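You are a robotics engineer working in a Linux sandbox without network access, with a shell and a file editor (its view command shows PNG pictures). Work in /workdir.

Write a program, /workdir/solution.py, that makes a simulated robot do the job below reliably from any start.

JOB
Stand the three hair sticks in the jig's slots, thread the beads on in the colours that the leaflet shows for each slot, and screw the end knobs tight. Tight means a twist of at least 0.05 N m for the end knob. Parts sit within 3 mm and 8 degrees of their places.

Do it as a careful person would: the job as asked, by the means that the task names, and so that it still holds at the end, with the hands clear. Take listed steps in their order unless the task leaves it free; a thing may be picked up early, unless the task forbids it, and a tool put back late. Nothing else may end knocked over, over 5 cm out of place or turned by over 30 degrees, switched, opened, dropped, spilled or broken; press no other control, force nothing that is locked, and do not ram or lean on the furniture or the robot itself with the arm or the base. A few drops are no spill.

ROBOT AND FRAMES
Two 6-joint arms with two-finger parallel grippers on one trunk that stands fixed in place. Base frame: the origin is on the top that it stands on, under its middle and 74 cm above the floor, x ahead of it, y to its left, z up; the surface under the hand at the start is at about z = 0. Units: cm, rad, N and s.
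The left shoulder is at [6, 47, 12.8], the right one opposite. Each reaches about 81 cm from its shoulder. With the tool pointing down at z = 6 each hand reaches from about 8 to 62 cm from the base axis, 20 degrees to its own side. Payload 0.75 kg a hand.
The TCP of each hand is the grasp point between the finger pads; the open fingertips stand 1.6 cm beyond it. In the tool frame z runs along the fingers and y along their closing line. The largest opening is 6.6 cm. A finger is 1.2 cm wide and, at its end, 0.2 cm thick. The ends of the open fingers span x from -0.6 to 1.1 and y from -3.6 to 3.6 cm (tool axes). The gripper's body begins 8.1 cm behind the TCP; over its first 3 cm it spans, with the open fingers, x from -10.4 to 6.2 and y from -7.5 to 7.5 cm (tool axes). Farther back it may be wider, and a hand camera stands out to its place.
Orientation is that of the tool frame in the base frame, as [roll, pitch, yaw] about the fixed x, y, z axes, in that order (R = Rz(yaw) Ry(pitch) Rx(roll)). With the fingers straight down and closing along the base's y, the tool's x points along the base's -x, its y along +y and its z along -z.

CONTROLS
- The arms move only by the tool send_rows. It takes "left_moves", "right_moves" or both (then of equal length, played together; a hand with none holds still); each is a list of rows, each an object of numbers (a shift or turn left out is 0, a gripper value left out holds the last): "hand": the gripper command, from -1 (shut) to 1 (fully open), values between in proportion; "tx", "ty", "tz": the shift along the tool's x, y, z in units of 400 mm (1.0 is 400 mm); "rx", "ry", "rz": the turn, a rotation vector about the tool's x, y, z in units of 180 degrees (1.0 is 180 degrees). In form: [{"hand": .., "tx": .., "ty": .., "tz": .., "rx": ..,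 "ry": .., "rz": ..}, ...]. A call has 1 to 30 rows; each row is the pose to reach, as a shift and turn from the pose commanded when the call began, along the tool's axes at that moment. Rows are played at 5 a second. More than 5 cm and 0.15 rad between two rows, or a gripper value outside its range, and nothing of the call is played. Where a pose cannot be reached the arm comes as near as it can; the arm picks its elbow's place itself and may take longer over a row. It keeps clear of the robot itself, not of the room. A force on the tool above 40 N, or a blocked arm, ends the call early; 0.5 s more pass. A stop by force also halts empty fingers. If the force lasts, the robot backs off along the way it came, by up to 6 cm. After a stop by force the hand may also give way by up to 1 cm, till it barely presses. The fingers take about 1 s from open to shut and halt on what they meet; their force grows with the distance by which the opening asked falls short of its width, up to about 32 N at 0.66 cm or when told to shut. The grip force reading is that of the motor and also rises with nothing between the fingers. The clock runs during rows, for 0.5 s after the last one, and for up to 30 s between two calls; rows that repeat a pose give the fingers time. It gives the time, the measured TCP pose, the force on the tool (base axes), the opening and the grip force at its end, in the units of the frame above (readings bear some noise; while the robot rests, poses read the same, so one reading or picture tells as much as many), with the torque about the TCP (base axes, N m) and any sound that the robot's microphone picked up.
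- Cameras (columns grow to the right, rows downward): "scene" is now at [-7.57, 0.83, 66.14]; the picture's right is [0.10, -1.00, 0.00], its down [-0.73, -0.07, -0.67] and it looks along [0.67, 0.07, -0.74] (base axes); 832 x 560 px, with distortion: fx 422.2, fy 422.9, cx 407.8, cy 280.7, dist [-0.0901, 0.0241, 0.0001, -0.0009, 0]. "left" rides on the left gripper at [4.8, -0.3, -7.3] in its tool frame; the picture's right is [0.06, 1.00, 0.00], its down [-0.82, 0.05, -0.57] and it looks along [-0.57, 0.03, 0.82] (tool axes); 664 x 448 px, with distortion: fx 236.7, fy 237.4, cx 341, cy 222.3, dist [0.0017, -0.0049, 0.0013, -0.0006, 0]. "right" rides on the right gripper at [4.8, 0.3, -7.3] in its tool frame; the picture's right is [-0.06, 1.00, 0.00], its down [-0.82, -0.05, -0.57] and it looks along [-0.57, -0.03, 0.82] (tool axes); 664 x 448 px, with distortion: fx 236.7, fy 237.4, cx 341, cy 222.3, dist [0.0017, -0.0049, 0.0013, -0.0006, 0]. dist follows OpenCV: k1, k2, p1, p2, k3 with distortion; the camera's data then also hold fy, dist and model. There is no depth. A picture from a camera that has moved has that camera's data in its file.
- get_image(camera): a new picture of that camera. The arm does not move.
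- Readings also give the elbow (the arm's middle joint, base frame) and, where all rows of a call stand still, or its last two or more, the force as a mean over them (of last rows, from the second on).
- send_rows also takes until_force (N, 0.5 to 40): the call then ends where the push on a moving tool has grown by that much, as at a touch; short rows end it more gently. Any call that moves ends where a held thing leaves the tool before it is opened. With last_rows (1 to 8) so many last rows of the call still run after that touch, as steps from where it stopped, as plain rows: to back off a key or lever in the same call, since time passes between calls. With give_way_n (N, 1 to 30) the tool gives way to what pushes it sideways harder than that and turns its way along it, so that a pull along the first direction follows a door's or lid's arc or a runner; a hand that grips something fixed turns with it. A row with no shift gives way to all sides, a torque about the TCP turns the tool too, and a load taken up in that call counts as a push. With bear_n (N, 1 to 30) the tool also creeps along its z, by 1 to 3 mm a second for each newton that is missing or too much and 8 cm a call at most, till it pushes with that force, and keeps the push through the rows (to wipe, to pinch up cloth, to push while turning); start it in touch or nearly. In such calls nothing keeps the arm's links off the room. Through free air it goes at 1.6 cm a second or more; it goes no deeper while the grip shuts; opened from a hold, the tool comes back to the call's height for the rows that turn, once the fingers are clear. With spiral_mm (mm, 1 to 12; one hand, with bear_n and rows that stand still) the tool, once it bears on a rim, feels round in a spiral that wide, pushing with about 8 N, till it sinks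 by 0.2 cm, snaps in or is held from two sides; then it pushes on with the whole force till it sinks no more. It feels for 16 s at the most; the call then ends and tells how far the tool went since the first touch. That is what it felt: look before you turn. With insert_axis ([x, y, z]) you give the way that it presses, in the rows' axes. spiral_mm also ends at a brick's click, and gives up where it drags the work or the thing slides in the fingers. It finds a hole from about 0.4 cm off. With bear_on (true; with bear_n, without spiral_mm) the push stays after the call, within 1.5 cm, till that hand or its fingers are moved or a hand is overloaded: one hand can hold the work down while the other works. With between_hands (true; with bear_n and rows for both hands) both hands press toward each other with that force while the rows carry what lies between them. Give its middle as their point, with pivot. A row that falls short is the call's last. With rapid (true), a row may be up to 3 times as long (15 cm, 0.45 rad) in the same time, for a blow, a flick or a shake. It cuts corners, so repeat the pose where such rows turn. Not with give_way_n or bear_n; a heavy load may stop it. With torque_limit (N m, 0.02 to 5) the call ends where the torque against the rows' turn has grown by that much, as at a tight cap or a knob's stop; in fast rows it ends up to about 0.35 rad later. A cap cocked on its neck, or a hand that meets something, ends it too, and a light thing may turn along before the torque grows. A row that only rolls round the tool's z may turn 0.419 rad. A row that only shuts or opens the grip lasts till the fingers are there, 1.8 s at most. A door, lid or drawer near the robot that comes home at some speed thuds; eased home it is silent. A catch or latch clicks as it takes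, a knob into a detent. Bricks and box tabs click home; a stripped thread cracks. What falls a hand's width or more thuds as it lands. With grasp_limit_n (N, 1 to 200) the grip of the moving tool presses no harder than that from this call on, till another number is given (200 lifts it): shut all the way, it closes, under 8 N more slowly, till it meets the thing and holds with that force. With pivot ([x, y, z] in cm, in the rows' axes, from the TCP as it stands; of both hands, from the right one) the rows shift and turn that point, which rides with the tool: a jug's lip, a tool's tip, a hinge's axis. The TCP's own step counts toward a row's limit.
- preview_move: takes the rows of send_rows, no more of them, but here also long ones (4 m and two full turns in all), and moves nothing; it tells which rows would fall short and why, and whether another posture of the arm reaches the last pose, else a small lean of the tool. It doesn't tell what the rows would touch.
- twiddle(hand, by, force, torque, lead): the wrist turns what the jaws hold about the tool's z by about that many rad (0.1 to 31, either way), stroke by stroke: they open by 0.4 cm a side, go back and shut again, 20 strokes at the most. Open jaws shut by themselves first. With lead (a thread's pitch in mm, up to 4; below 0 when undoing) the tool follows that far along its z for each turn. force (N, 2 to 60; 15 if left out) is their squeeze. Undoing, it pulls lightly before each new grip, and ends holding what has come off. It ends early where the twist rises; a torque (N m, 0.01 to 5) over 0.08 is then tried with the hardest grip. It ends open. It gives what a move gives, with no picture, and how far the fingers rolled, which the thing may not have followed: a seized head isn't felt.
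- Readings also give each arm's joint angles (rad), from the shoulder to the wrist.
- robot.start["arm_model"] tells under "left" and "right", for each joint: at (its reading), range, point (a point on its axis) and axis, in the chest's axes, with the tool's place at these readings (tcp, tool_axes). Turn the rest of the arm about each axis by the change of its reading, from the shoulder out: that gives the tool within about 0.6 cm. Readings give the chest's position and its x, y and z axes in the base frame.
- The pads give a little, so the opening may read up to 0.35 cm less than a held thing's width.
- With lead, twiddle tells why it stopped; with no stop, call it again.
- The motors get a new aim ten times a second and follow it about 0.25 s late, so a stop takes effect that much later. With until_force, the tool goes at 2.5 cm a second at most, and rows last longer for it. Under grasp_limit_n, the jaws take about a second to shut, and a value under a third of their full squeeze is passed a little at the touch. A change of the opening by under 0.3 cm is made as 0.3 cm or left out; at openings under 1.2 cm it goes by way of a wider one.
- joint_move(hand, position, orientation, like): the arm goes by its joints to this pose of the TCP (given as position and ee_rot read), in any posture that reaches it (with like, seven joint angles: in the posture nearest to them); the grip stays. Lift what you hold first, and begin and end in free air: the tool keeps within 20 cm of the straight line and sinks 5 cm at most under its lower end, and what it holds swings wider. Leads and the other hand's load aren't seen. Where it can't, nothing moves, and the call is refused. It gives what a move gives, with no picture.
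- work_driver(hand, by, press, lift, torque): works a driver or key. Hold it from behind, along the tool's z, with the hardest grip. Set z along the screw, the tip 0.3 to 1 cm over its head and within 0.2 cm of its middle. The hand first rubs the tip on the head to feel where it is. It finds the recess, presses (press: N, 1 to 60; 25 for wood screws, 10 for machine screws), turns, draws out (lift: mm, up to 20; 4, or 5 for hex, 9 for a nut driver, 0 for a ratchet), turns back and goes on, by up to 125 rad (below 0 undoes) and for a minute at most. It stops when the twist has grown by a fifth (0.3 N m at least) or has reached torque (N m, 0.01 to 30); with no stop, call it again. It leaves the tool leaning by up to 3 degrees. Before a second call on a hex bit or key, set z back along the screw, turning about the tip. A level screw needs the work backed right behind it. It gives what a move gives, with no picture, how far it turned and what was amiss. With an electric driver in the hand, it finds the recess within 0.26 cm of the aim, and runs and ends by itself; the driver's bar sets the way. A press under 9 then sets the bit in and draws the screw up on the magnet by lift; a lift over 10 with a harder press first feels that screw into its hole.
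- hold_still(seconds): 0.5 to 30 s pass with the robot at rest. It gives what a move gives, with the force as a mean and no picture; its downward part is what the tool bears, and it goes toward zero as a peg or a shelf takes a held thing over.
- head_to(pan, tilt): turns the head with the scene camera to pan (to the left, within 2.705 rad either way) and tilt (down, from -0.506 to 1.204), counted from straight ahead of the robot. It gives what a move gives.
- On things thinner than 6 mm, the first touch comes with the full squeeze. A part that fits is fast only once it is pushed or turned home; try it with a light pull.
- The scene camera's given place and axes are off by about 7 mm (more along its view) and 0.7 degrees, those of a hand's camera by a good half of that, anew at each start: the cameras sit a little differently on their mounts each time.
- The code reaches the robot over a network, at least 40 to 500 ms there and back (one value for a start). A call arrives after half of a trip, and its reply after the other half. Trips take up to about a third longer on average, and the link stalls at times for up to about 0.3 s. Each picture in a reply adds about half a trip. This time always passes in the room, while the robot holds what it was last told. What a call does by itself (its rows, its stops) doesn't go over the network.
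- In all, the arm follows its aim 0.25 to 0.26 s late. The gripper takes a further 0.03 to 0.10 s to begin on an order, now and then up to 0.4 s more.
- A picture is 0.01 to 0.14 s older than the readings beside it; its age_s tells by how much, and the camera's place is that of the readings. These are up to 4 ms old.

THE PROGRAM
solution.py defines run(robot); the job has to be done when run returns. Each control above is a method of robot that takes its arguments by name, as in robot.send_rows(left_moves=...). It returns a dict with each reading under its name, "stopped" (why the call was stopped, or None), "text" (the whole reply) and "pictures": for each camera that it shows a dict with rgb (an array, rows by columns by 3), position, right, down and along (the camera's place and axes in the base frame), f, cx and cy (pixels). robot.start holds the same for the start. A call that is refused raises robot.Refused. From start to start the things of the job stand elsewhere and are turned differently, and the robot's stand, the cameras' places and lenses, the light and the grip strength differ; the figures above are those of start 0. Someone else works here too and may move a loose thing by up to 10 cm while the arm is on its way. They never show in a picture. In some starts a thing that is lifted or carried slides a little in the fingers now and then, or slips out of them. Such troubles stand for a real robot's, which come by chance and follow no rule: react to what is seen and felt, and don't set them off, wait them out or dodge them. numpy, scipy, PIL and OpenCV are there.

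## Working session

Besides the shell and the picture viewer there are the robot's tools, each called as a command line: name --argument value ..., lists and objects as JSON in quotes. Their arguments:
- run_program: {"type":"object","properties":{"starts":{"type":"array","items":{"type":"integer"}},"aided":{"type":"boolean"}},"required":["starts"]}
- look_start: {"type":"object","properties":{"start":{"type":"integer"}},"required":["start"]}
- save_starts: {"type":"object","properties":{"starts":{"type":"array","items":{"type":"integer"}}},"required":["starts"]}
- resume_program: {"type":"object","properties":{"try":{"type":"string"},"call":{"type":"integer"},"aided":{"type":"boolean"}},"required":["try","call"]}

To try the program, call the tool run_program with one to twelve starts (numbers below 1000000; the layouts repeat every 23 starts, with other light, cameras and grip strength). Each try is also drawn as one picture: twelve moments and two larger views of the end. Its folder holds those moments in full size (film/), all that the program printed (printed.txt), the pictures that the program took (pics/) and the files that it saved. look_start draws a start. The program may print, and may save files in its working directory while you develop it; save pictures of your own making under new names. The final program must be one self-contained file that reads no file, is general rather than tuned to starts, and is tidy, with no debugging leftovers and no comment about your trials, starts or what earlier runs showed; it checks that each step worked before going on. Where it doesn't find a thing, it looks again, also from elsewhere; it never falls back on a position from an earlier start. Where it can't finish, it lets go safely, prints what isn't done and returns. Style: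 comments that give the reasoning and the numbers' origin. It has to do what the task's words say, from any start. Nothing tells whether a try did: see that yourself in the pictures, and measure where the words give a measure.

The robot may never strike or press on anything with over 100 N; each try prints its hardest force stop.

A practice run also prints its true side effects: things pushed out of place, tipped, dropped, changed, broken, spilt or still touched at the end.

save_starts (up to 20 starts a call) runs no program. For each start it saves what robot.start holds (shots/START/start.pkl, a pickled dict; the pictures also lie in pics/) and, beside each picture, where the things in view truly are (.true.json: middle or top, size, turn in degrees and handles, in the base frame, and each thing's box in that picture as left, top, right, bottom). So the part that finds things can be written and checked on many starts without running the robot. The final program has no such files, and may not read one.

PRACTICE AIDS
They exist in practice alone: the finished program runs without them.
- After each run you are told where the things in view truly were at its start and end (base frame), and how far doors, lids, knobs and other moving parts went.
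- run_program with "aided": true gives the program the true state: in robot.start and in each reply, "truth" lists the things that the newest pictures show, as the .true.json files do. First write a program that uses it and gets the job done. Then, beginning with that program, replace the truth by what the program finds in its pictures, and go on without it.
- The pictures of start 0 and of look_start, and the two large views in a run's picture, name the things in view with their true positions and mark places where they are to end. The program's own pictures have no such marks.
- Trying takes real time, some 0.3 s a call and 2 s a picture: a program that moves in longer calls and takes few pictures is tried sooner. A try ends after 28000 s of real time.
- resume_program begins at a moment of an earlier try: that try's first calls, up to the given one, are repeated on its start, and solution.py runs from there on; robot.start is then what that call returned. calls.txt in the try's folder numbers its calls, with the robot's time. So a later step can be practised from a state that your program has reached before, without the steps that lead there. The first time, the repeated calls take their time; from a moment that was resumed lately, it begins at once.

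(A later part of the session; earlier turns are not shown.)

```bash
cd /workdir; ls; wc -l src/*.py dev/*.py; cat src/s1_geom.py src/s2_view.py
```

```text
dev
mont.py
pics
runs
shots
solution.py
src
start0
v
zoom.py
    88 src/s1_geom.py
   142 src/s2_view.py
   161 src/s3_arm.py
   221 src/s4_models.py
    85 src/s5_calib.py
   101 src/s6_room.py
   137 src/s7_job.py
    55 src/s8_sticks.py
    17 dev/a1.py
    31 dev/a2.py
    62 dev/a3.py
    10 dev/a4.py
    53 dev/a5.py
    16 dev/a6.py
    45 dev/arm.py
    80 dev/base.py
    40 dev/cal.py
    29 dev/e1.py
    27 dev/e2.py
    33 dev/e3.py
    25 dev/e4.py
    11 dev/f0.py
    52 dev/f1.py
    26 dev/f2.py
    22 dev/f3.py
    20 dev/f4.py
    26 dev/f5.py
    10 dev/f6.py
    20 dev/f7.py
     8 dev/h1.py
    53 dev/harness.py
    50 dev/lib.py
   103 dev/vis.py
    25 dev/x1.py
    17 dev/x2.py
  1901 total
import itertools

import cv2
import numpy as np
from scipy import ndimage
from scipy.optimize import least_squares
from scipy.spatial import ConvexHull
from scipy.spatial.transform import Rotation

cv2.setNumThreads(1)


class Trouble(Exception):
    """A step did not work out; the text says which."""


# ---------------------------------------------------------------- geometry
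# Lengths are in cm and angles in rad. A pose is a 4 x 4 matrix.

UP = np.array([0.0, 0.0, 1.0])
FINGERS_DOWN = np.diag([-1.0, 1.0, -1.0])


def turn(vector):
    return cv2.Rodrigues(np.asarray(vector, float))[0]


def turn_vector(matrix):
    return Rotation.from_matrix(matrix[:3, :3]).as_rotvec()


def pose(rotation=np.eye(3), position=(0, 0, 0)):
    result = np.eye(4)
    result[:3, :3], result[:3, 3] = rotation, position
    return result


def inverse(frame):
    return pose(frame[:3, :3].T, -frame[:3, :3].T @ frame[:3, 3])


def apply(frame, points):
    return np.asarray(points, float) @ frame[:3, :3].T + frame[:3, 3]


def nudge(six):
    """The pose for a shift (first three numbers) and a turn vector (last three)."""
    return pose(turn(six[3:6]), six[:3])


def six_of(frame):
    return np.r_[frame[:3, 3], turn_vector(frame)]


def flat(x, y, yaw, z=0.0):
    return pose(turn([0, 0, yaw]), (x, y, z))


def moved(frame, shift):
    return pose(frame[:3, :3], frame[:3, 3] + shift)


def pointing_down(position, yaw=0.0, tilt=0.0):
    """A tool pose with the fingers down; tilt swings their tips away from the camera's side."""
    return pose(turn([0, 0, yaw]) @ turn([0, -tilt, 0]) @ FINGERS_DOWN, position)


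def norm(vectors):
    return np.linalg.norm(vectors, axis=-1)


def unit(vectors):
    vectors = np.asarray(vectors, float)
    return vectors / (norm(vectors)[..., None] + 1e-12)


def swing(source, target):
    """The shortest turn that takes one direction to another."""
    axis = np.cross(unit(source), unit(target))
    return turn(unit(axis) * np.arctan2(norm(axis), unit(source) @ unit(target)))


def wrap(angle, period=2 * np.pi):
    return (angle + period / 2) % period - period / 2


def heading(vector):
    return np.arctan2(vector[1], vector[0])


# ---------------------------------------------------------------- pictures and edge fitting

STEP = 0.5      # px between the samples of a profile across an edge
RANDOM = np.random.default_rng(0)


def sample(image, pixels):
    grid = np.asarray(pixels, np.float32).reshape(len(pixels), -1, 2)
    values = cv2.remap(image, grid[..., 0], grid[..., 1], cv2.INTER_LINEAR, borderMode=cv2.BORDER_REPLICATE)
    return values.reshape(np.shape(pixels)[:-1] + image.shape[2:])


class View:
    """A picture with its lens. camera is its best known pose, free marks what no finger hides."""

    def __init__(self, picture):
        self.image = np.asarray(picture["rgb"], np.float32)
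        self.focal = np.array([picture["f"], picture.get("fy", picture["f"])])
        self.centre = np.array([picture["cx"], picture["cy"]])
        self.distortion = np.array(picture.get("dist", np.zeros(5)), float)
        axes = np.transpose([picture["right"], picture["down"], picture["along"]])
        self.camera = pose(Rotation.from_matrix(axes).as_matrix(), picture["position"])
        self.free = np.pad(np.ones(np.subtract(self.image.shape[:2], 4), np.uint8), 2)

    def project(self, points, frame=None):
        """Pixels of points; frame is their pose in the camera (default: they are in the base frame)."""
        points = apply(inverse(self.camera) if frame is None else frame, points)
        x, y = np.moveaxis(points[..., :2] / np.maximum(points[..., 2:], 0.3), -1, 0)
        k1, k2, p1, p2, k3 = self.distortion
        r = np.minimum(x * x + y * y, 4)
        scale = 1 + r * (k1 + r * (k2 + r * k3))
        return np.stack([x * scale + 2 * p1 * x * y + p2 * (r + 2 * x * x),
                         y * scale + 2 * p2 * x * y + p1 * (r + 2 * y * y)], -1) * self.focal + self.centre

    def ray(self, pixel):
        """The direction of a pixel in the camera's axes."""
        lens = np.array([[self.focal[0], 0, self.centre[0]], [0, self.focal[1], self.centre[1]], [0, 0, 1]])
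        return unit(np.r_[cv2.undistortPoints(np.reshape(pixel, (1, 1, 2)).astype(float), lens,
                                              self.distortion).ravel(), 1])

    def on_level(self, pixel, z):
        ray = self.camera[:3, :3] @ self.ray(pixel)
        return self.camera[:3, 3] + ray * (z - self.camera[2, 3]) / ray[2]

    def shows(self, pixels):
        return sample(self.free, np.clip(pixels, -9, 9999)) > 0

    def profiles(self, pixels, normals, reach):
        """Offsets along the normals, the colours there, and how fast these change."""
        offsets = np.arange(-int(reach / STEP) - 4, int(reach / STEP) + 5) * STEP
        line = pixels[:, None] + offsets[:, None] * normals[:, None]
        along = normals[:, None, ::-1] * [-1, 1]
        colours = sum(sample(self.image, line + k * along) for k in (-1, 0, 1)) / 3
        return offsets[1:-1], colours[:, 1:-1], norm(colours[:, 2:] - colours[:, :-2])


def nearest_edges(offsets, strength, reach):
    """Each profile's best edge near offset 0, to a fraction of a pixel, and its strength."""
    peak = strength >= ndimage.maximum_filter1d(strength, 3, axis=1)
    best = np.clip((peak * np.sqrt(strength) * np.exp(-0.5 * (offsets / reach) ** 2)).argmax(1), 2, len(offsets) - 3)
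    around = np.take_along_axis(strength, best[:, None] + np.arange(-2, 3), 1)
    weights = np.maximum(around - 0.4 * around[:, 2:3], 0) + 1e-6
    return offsets[best] + STEP * (weights @ np.arange(-2, 3)) / weights.sum(1), around[:, 2]


def along_lines(view, frame, starts, ends, spacing):
    """Points about spacing px apart on straight edges, with their pixels and normals."""
    starts, ends = np.asarray(starts, float), np.asarray(ends, float)
    run = view.project(ends, frame) - view.project(starts, frame)
    length = np.r_[0, np.cumsum(np.minimum(norm(run), 600))]
    at = np.arange(spacing / 2, length[-1], spacing)
    edge = np.searchsorted(length, at) - 1
    share = (at - length[edge]) / np.diff(length)[edge]
    points = starts[edge] + (ends - starts)[edge] * share[:, None]
    return points, view.project(points, frame), unit(run[edge, ::-1] * [1, -1])


def pixel_motion(view, frame, points, normals):
    """How far each point moves along its normal for each of the six motions of the frame."""
    still = view.project(points, frame)
    return np.stack([((view.project(points, frame @ nudge(motion)) - still) * normals).sum(1) / 1e-4
                     for motion in np.eye(6) * 1e-4], 1)


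def search_motion(offsets, evidence, motion, centre, spread):
    """The motion that puts most points on edges: random trials, narrowing down on the best."""
    trials = centre + RANDOM.normal(size=(3000, 6)) * spread
    rows = np.arange(len(evidence))
    for blur in (2.5, 2, 1.5, 1, 0.7, 0.5):
        smooth = ndimage.gaussian_filter1d(evidence, blur / STEP, axis=1, mode="constant")
        smooth[:, [0, -1]] = 0
        index = np.clip((trials @ motion.T - offsets[0]) / STEP + 0.5, 0, len(offsets) - 1).astype(int)
        score = smooth[rows, index].mean(1) - 0.004 * (((trials - centre) / (spread + 1e-9)) ** 2).sum(1)
        elite = trials[np.argsort(-score)[:40]]
        a, b, c = elite[RANDOM.integers(40, size=(3, 1000))]
        trials = np.vstack([elite, a + 0.5 * (b - c) + 0.02 * RANDOM.normal(size=(1000, 6)) * spread])
    return elite[0]


class Fit:
    """Moves a frame, along its own axes and within spread, till a model's edges lie on the pictures'.

    sights pairs each view with its camera's pose in the frame's parent. edges(view, frame in
    the camera) gives points, pixels and outward normals. Wide reaches are searched, narrow
    ones refined. With pivot, spread is about that pose instead of the frame. support is the
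    share of the points that end on an edge."""

    def __init__(self, edges, sights, frame, spread, reaches=(8, 3, 1.5, 1.5), cue=None, pivot=None):
        self.frame, self.support, self.count = frame, 0.0, 0
        lever = np.eye(4) if pivot is None else inverse(frame) @ pivot
        spread = np.asarray(spread, float) + 1e-6
        for reach in reaches:
            parts = []
            for view, camera in sights:
                local = inverse(camera) @ self.frame
                points, pixels, normals = edges(view, local)
                if len(points):
                    offsets, colours, strength = view.profiles(pixels, normals, reach)
                    parts.append((points, pixels, normals, strength * (cue(colours) if cue else 1),
                                  pixel_motion(view, local @ lever, apply(inverse(lever), points), normals)))
            if sum(len(part[0]) for part in parts) < 12:
                self.support, self.count = 0.0, 0
                return
            self.points, pixels, self.normals, strength, motion = (np.concatenate(x) for x in zip(*parts))
            back = six_of(inverse(self.frame @ lever) @ frame @ lever)
            if reach > 3:
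                step = search_motion(offsets, strength / (strength + 30), motion, back, spread)
                self.frame = self.frame @ lever @ nudge(step) @ inverse(lever)
                continue
            found, strength = nearest_edges(offsets, strength, reach)
            step = np.zeros(6)
            for scale in (reach, reach / 2, reach / 3, reach / 3):
                # Neighbouring points err together, so one counts as good to 1 px only.
                weights = strength ** 2 / (strength ** 2 + 12 ** 2) / (1 + ((found - motion @ step) / scale) ** 2) ** 2
                self.information = motion.T * weights @ motion + np.diag(spread ** -2)
                step = np.linalg.solve(self.information, motion.T * weights @ found + back / spread ** 2)
            self.frame = self.frame @ lever @ nudge(step) @ inverse(lever)
            self.good = (np.abs(found - motion @ step) < 0.7) & (strength > 8)
            self.pixels = pixels + found[:, None] * self.normals
            self.support, self.count = self.good.mean(), self.good.sum()
```

```bash
cd /workdir; cat src/s3_arm.py src/s4_models.py
```

```text
# ---------------------------------------------------------------- the arms

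JOINTS = [0, 1, 3, 4, 5, 6]     # of the seven readings the third is a joint with no range
FULL_OPENING = 6.6
WRIST_TO_TCP = 20.1             # from the arm model
LEAST_ELBOW = 0.6               # the elbow is straight at 0.2; nearer to that, poses get touchy


class Arm:
    """One arm, driven in joint space so that friction and zero errors can be allowed for."""

    def __init__(self, robot, side):
        self.robot, self.side = robot, side
        model, chest = robot.start["arm_model"][side], np.array(robot.start["chest position"])
        self.model_angles = np.array(model["at"])[JOINTS]
        self.limits = np.array(model["range"])[JOINTS]
        self.points = np.array(model["point"])[JOINTS] + chest
        self.axes = unit(np.array(model["axis"])[JOINTS])
        self.model_tool = pose(Rotation.from_matrix(np.transpose(model["tool_axes"])).as_matrix(),
                               np.array(model["tcp"]) + chest)
        self.shoulder = self.points[1]
        self.zero = np.zeros(6)             # true joint angle minus its reading
        self.shift = np.zeros(3)            # the arm's place relative to where the head saw the jig
        self.mount = np.eye(4)              # the hand camera in the tool frame
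        # Each joint rests short of its command by  offset + friction * (sign of its last motion).
        # Both are tracked by a Kalman filter; the first guesses are typical readings, in mrad.
        self.lag = np.array([[0, 0, 0, 0, 0, 0], [3, 11, 8.5, 10, 3.5, 3]]).T / 1000
        self.lag_cov = np.array([np.diag(v) ** 2 for v in zip([3, 10, 10, 4, 5, 3], [1.5, 4, 3, 4, 2, 1.5])]) / 1e6
        self.read(robot.start)
        self.command, self.in_step = self.q.copy(), False

    # -- kinematics

    def chain(self, q):
        """Joint axes, points on them, and the tool's pose at the true angles q."""
        rotation, shift, axes, points = np.eye(3), np.zeros(3), np.empty((6, 3)), np.empty((6, 3))
        for i in range(6):
            axes[i], points[i] = rotation @ self.axes[i], rotation @ self.points[i] + shift
            step = turn(axes[i] * (q[i] - self.model_angles[i]))
            rotation, shift = step @ rotation, step @ (shift - points[i]) + points[i]
        return axes, points, pose(rotation, shift) @ self.model_tool

    def invert(self, goal, q):
        """Damped Newton steps from q; a turn of 1 rad counts as 20 cm."""
        for _ in range(30):
            axes, points, tool = self.chain(q)
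            error = np.r_[goal[:3, 3] - tool[:3, 3], 20 * turn_vector(goal[:3, :3] @ tool[:3, :3].T)]
            if norm(error) < 1e-3:
                return q, True
            jacobian = np.vstack([np.cross(axes, tool[:3, 3] - points).T, 20 * axes.T])
            step = np.linalg.solve(jacobian.T @ jacobian + 0.01 * np.eye(6), jacobian.T @ error)
            q = q + step * min(1, 0.4 / np.abs(step).max())
        return q, False

    def tool(self, q=None):
        return moved(self.chain((self.q if q is None else q) + self.zero)[2], self.shift)

    def solve(self, goal, near=None):
        """The readings at which the tool is truly at goal (elbow up), or None if out of reach."""
        goal = moved(goal, -self.shift)
        wrist = goal[:3, 3] - WRIST_TO_TCP * goal[:3, 2] - self.shoulder
        if not 12 < norm(wrist) < 60:
            return None
        if near is None:
            bend = 2 * np.arccos(norm(wrist) / 60.6)            # both links are 30.3 long
            lift = np.pi / 2 - np.arcsin(wrist[2] / norm(wrist)) - bend / 2
            near = np.array([-heading(wrist), lift - 0.2, bend + 0.2, 0, np.pi - lift - bend, 0])
            near[5] = wrap(near[0] + heading(goal[:3, 1]) - np.pi / 2)
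        q, found = self.invert(goal, near + self.zero)
        q = q - self.zero
        inside = np.all(q > self.limits[:, 0] + 0.08) and np.all(q < self.limits[:, 1] - 0.08)
        return q if found and inside and q[2] > LEAST_ELBOW else None

    # -- talking to the robot

    def read(self, reply):
        """The pose is read more finely than the angles, so the angles are refined from it."""
        self.reply = reply
        tool = pose(Rotation.from_euler("xyz", reply[self.side + "_ee_rot"]).as_matrix(),
                    reply[self.side + "_position"])
        self.q = self.invert(tool, np.array(reply[self.side + "_joint angles"])[JOINTS])[0]
        self.width = reply[self.side + "_gripper_width"]
        self.squeeze = reply[self.side + "_grasp_force"]

    def get_in_step(self):
        """Rows count from the commanded pose, which is not reported; an absolute move fixes it."""
        self.command = self.q + self.lag[:, 0]
        tool = self.chain(self.command)[2]
        self.read(self.robot.joint_move(
            hand=self.side, position=tool[:3, 3].tolist(), like=np.insert(self.command, 2, 0).tolist(),
            orientation=Rotation.from_matrix(tool[:3, :3]).as_euler("xyz").tolist()))
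        self.in_step = True

    def send(self, commands, opening=None, **options):
        """Plays joint commands as rows, 30 to a call. Returns whether all were played."""
        for first in range(0, len(commands), 30):
            origin, rows = inverse(self.chain(self.command)[2]), []
            for q in commands[first:first + 30]:
                row = six_of(origin @ self.chain(q)[2]) / [40, 40, 40, np.pi, np.pi, np.pi]
                rows.append(dict(zip(("tx", "ty", "tz", "rx", "ry", "rz"), row.tolist())))
                if opening is not None:
                    rows[-1]["hand"] = float(2 * opening / FULL_OPENING - 1)
            self.read(self.robot.send_rows(**{self.side + "_moves": rows}, **options))
            self.command = q
            if self.reply["stopped"]:           # after a stop the measured pose is the commanded one
                self.command, self.in_step = self.q.copy(), False
                return False
        return True

    def follow(self, path, speed=3.0, free=True, **options):
        """Runs through joint readings at up to speed cm a row, easing in and out.

        In free air the lag that is left at the end trains the friction model."""
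        path = np.vstack([self.q, path])
        tools = [self.tool(q) for q in path]
        steps = [six_of(inverse(a) @ b) for a, b in zip(tools, tools[1:])]
        rows = np.r_[0, np.cumsum([max(norm(s[:3]) / speed, norm(s[3:]) / min(0.11, speed / 12), 1e-6)
                                   for s in steps])]
        pace = np.ones(int(np.ceil(rows[-1])) + 1)
        pace[0], pace[-1] = 0.6, 0.4
        commands, last, run = [], self.q, np.zeros(6)
        for at in np.cumsum(pace) * rows[-1] / pace.sum():
            q = np.array([np.interp(at, rows, path[:, j]) for j in range(6)])
            run = np.where((q - last) * run > 0, run + q - last, q - last)
            commands.append(q + self.lag[:, 0] + self.lag[:, 1] * np.clip(run / 0.001, -1, 1))
            last = q
        done = self.send(commands + commands[-1:], **options)
        travel = norm((self.q - path[0])[:5])
        # The offsets come from gravity, so they drift as the posture changes, most in the big joints.
        self.lag_cov[:, 0, 0] += (np.array([5, 40, 40, 5, 20, 3]) / 1000 * travel) ** 2 + 3e-4 ** 2
        for j in range(6):
            if done and free and min(abs(run[j]), np.abs(self.q[j] - path[:, j]).max()) > 0.002:
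                seen = np.array([1, np.sign(run[j])])
                gain = self.lag_cov[j] @ seen / (seen @ self.lag_cov[j] @ seen + 0.002 ** 2)
                self.lag[j] += gain * (self.command[j] - self.q[j] - seen @ self.lag[j])
                self.lag_cov[j] -= np.outer(gain, seen @ self.lag_cov[j])
        return done

    def straight(self, goal, q=None):
        """Joint readings along the straight line to goal, or None if it leaves the reach."""
        q = self.q if q is None else q
        start, path = self.tool(q), []
        six = six_of(inverse(start) @ goal)
        count = int(max(norm(six[:3]) / 1.5, norm(six[3:]) / 0.15)) + 1
        for k in range(1, count + 1):
            q = self.solve(start @ nudge(six * k / count), q)
            if q is None:
                return None
            path.append(q)
        return path

    def go(self, goal, **options):
        path = self.straight(goal)
        if path is None:
            raise Trouble(f"the {self.side} hand cannot reach {goal[:3, 3].round(1)}")
        return self.follow(path, **options)

    def grip(self, opening, **options):
        self.send([self.command] * 2, opening, **options)


# ---------------------------------------------------------------- what the things look like
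# Sizes were measured in calibrated pictures of the kit and of the hand.

PLATE = np.array([4.15, 9.44, 1.33])        # the jig's plate: half depth, half length, top
BLOCK = np.array([1.59, 8.18, 5.6])         # the block on it
SLOTS = (5.8, 0.0, -5.8)                    # y of slots 1, 2 and 3, marked by as many red dots
DOTS = np.array([(-2.89, y, PLATE[2]) for y in (5.8, 0.45, -0.45, -4.9, -5.8, -6.7)])
FINGERTIP = 1.6                             # beyond the TCP


def ring(radius, z, count=32, phase=0.0):
    angle = phase + np.arange(count) * 2 * np.pi / count
    return np.c_[radius * np.cos(angle), radius * np.sin(angle), np.full(count, z)]


def rectangle(x, y, z):
    return np.array([(-x, -y, z), (x, -y, z), (x, y, z), (-x, y, z)])


def select(keep, *arrays):
    return tuple(array[keep] for array in arrays)


def finger_corners(opening, side):
    """Near and far corner of a fingertip, its inner edge's far end, and its outer edge's two ends."""
    corners = np.array([(0.79, 0, FINGERTIP), (-0.19, 0, FINGERTIP), (-2.62, 0.68, -5),
                        (0.79, 0.2, FINGERTIP), (1.61, 1.97, -2.5)])
    return (corners + [0, opening / 2, 0]) * [1, side, 1]


def finger_edges(opening):
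    def edges(view, frame):
        starts, ends = [], []
        for side in (-1, 1):
            near, far, inner, tip, outer = finger_corners(opening, side)
            for a, b, share in ((near, far, 0.85), (far, inner, 0.6), (tip, outer, 0.7)):
                starts.append(a + 0.1 * (b - a))
                ends.append(a + share * (b - a))
        return along_lines(view, frame, starts, ends, 3)
    return edges


def mask_fingers(view, mount, opening):
    """Blanks each finger and the round boss at its root."""
    root = np.array([(2, 2.3, -5), (2, 0.7, -5.5), (-3.2, 0.8, -6.5), (-3.2, 4, -7.5), (2.5, 4, -7.5)])
    boss = np.vstack([ring(1.1, y, 12)[:, [0, 2, 1]] + [1.85, 0, -5.45] for y in (0.7, 2.6)])
    for side in (-1, 1):
        base, bulge = ((cloud + [0, opening / 2, 0]) * [1, side, 1] for cloud in (root, boss))
        for cloud in (np.vstack([finger_corners(opening, side), base]), bulge):
            hull = cv2.convexHull(np.round(view.project(cloud, inverse(mount))).astype(np.int32))
            cv2.fillConvexPoly(view.free, hull, 0)
    view.free = cv2.erode(view.free, np.ones((3, 3), np.uint8))


def jig_edges(view, frame):
    """The jig's clean edges: where a side face shows, the edge above it is too faint to use."""
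    eye = inverse(frame)[:3, 3]
    facing = np.array([-eye[1], eye[0], eye[1], -eye[0]])
    loops = [(rectangle(*PLATE), facing < PLATE[[1, 0, 1, 0]]),
             (rectangle(*BLOCK), facing < BLOCK[[1, 0, 1, 0]] - 0.5),
             (rectangle(*BLOCK[:2], PLATE[2]), facing > BLOCK[[1, 0, 1, 0]] + 2)]
    starts = np.vstack([loop[use] for loop, use in loops])
    ends = np.vstack([np.roll(loop, -1, 0)[use] for loop, use in loops])
    spacing = 1300 / norm(eye) / 15
    dots = [ring(0.286, 0, 12) + dot for dot in DOTS]
    parts = (along_lines(view, frame, starts, ends, spacing),
             along_lines(view, frame, np.vstack(dots), np.vstack([np.roll(d, -1, 0) for d in dots]), spacing / 2))
    points, pixels, normals = (np.concatenate(x) for x in zip(*parts))
    towards = eye - points + 1e-9
    low, high = ((BLOCK - 0.03) * [-1, -1, 0] - points) / towards, (BLOCK - 0.03 - points) / towards
    behind_block = np.maximum(np.minimum(low, high).max(1), 0) < np.maximum(low, high).min(1)
    clear = view.shows(pixels + 2 * normals) & view.shows(pixels - 2 * normals)
    return select(~behind_block & clear, points, pixels, normals)


def from_above(view, z, box, cell):
    """The picture redrawn on the level z over box (x0, x1, y0, y1), and where it is seen."""
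    x, y = np.meshgrid(np.arange(box[0], box[1], cell), np.arange(box[2], box[3], cell), indexing="ij")
    points = apply(inverse(view.camera), np.stack([x, y, np.full_like(x, z)], -1))
    pixels = view.project(points, np.eye(4))
    return sample(view.image, pixels), view.shows(pixels) & (norm(points[..., :2]) < 2 * points[..., 2])


def blurred(image, sigma):
    return cv2.GaussianBlur(np.float32(image), (0, 0), sigma)


def shifted(image, cells):
    return cv2.warpAffine(image, np.float32([[1, 0, -cells[1]], [0, 1, -cells[0]]]), image.shape[1::-1])


def find_jig(view, box, yaws):
    """Looks for the six red dots together with the three dark slots. Gives a score to 1 and a pose."""
    cell = 0.15
    plate, seen = from_above(view, PLATE[2], box, cell)
    red = blurred(np.log((plate[..., 0] + 20) / (plate[..., 1] + 20)), 1.3)
    red = np.float32(np.clip(cv2.morphologyEx(red, cv2.MORPH_TOPHAT, np.ones((9, 9))) / 0.3, 0, 1) * seen)
    block, seen = from_above(view, BLOCK[2], box, cell)
    dark = cv2.morphologyEx(blurred(np.log(block[..., 0] + 20), 1.5), cv2.MORPH_BLACKHAT, np.ones((11, 11)))
    dark = cv2.dilate(np.float32(np.clip(dark / 0.5, 0, 1) * seen), np.ones((7, 7)))
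    near_red, best = cv2.dilate(red, np.ones((3, 3))), (-1, None)
    for yaw in yaws:
        rotation = turn([0, 0, yaw]) / cell
        dots = [shifted(near_red, rotation @ dot) for dot in DOTS]
        slots = [shifted(dark, rotation @ [0, y, 0]) for y in SLOTS]
        gaps = np.max([shifted(red, rotation @ [DOTS[0, 0], y, 0]) for y in (-3, 3, 4.5, 7.1)], 0)
        score = blurred((np.mean(dots, 0) + np.min(dots, 0) + np.mean(slots, 0) + np.min(slots, 0)) / 4 - gaps / 2, 1)
        i, j = np.unravel_index(score.argmax(), score.shape)
        if score[i, j] > best[0]:
            best = score[i, j], flat(box[0] + i * cell, box[2] + j * cell, yaw)
    return best


def solid_edges(pieces, rims=(), spacing=2.0, held=False):
    """Edges of a thing made of convex pieces (point clouds, nearest first) and of rims on it.

    A rim is (loop, how many of the pieces can hide it). Fingers lie behind what they hold."""
    def edges(view, frame):
        parts, hulls = [], []

        def add(loop, hiders):
            points, pixels, normals = along_lines(view, frame, loop, np.roll(loop, -1, 0), spacing)
            keep = np.all((pixels > 3) & (pixels < np.subtract(view.image.shape[1::-1], 4)), 1)
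            if not held and len(points):
                keep &= view.shows(pixels)
            for hull in hiders:
                outward = unit((np.roll(hull, -1, 0) - hull)[:, ::-1] * [1, -1])
                keep &= (pixels @ outward.T - (hull * outward).sum(1)).max(1) > 1
            parts.append(select(keep, points, pixels, normals))

        for cloud in pieces:
            pixels = view.project(cloud, frame)
            order = cv2.convexHull(np.float32(pixels), returnPoints=False).ravel()
            add(cloud[order], hulls)
            hulls.append(pixels[order])
        for loop, hiders in rims:
            add(loop, hulls[:hiders])
        return tuple(np.concatenate(x) for x in zip(*parts))
    return edges


def lathe(*profile):
    return np.vstack([ring(radius, z) for radius, z in profile])


# A hair stick has its origin at the blade's point, z along it and y across the flat blade.
COLLAR = 9.8                                # the middle of the brass collar, which is 1 cm high
STICK_LENGTH = 15.5
BRASS_WORK = [lathe((0.19, 14.93), (0.19, 15.36), (0.08, STICK_LENGTH)),
              lathe((0.182, 10.3), (0.182, 14.93)), lathe((0.58, 9.3), (0.58, 10.3))]
BLADE = np.vstack([rectangle(0.05, 0.08, 0), rectangle(0.15, 0.4, 1), rectangle(0.15, 0.4, 9.3)])
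COLLAR_RIM = [(ring(0.58, 10.3), 2)]
RACK_PITCH, RACK_FLOOR = 4.75, 0.8
SHEET = np.array([42.4, 30.2])              # a leaflet's card; it leans back by 30 degrees
MAT_BLUE = np.array([0.8, 1.0, 1.2])        # the mat's mean red and blue against its green


def white_balance(view, jig):
    """Gains that take out a camera's colour cast, judged by the blue mat round the jig."""
    x, y = jig[:2, 3]
    top, seen = from_above(view, 0, (x - 14, x + 13, y - 24, y + 24), 0.5)
    colour = np.median(top[seen & (top[..., 2] > 1.1 * top[..., 0])], 0)
    return np.float32(MAT_BLUE * colour[1] / colour)


def brassiness(colours):
    """0 to 1: brass holds far less blue than even wood in shadow."""
    return np.clip((np.log((colours[..., 0] + colours[..., 1] + 12) / (2 * colours[..., 2] + 12)) - 0.75) / 0.4, 0, 1)


def brass_inside(colours):
    return 0.1 + np.roll(ndimage.uniform_filter1d(brassiness(colours), 5, axis=1), 4, 1)


def find_rack(view, box):
    """Three brass collars in a row, each with its pin above and its dark blade below."""
    cell = 0.15

    def level(z, measure, slack):
        image, seen = from_above(view, z, box, cell)
        return cv2.dilate(blurred(measure(image) * seen, 1.2), np.ones((slack, slack)))

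    def darkness(image):
        return np.clip(1.6 - image.max(2) / 90, 0, 1)

    collar = level(RACK_FLOOR + COLLAR, brassiness, 3)
    stick = collar * (1 + np.mean([level(z, brassiness, 5) for z in (13, 14, 15)], 0)
                      + np.mean([level(z, darkness, 5) for z in (6.5, 7.5, 8.5)], 0)) / 3
    best = -1, None
    for yaw in np.radians(range(-90, 90, 2)):
        step = turn([0, 0, yaw])[:, 0] * RACK_PITCH / cell
        three = [shifted(np.float32(stick), k * step) for k in (-1, 0, 1)]
        score = blurred(np.min(three, 0) + np.mean(three, 0), 1.5) / 2
        i, j = np.unravel_index(score.argmax(), score.shape)
        if score[i, j] > best[0]:
            best = score[i, j], flat(box[0] + i * cell, box[2] + j * cell, yaw)
    return best


def on_sheet(across, up):
    """Points of a leaflet in its frame, from cm to the reader's right of its middle and cm up it."""
    across, up = np.broadcast_arrays(across, up)
    return np.stack([up * np.sin(np.pi / 6), -across, up * np.cos(np.pi / 6)], -1)


def sheet_edges(view, frame):
    corners = on_sheet(np.array([-1, 1, 1, -1]) * SHEET[0] / 2, np.array([0, 0, 1, 1]) * SHEET[1])
    points, pixels, normals = along_lines(view, frame, np.roll(corners, -1, 0), corners, 4)
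    return select(view.shows(pixels), points, pixels, normals)


def paper_inside(colours):
    white = colours.min(2)
    return np.clip((np.roll(white, 5, 1) - np.roll(white, -5, 1)) / 25, 0, 1)


def find_leaflet(view, near):
    fit = Fit(sheet_edges, [(view, view.camera)], near, [2, 3, 0, 0, 0, 0.05], (30, 12, 5, 3), paper_inside)
    return Fit(sheet_edges, [(view, view.camera)], fit.frame, [0.3] * 3 + [0.01] * 3, (3, 2, 1.5), paper_inside)
```

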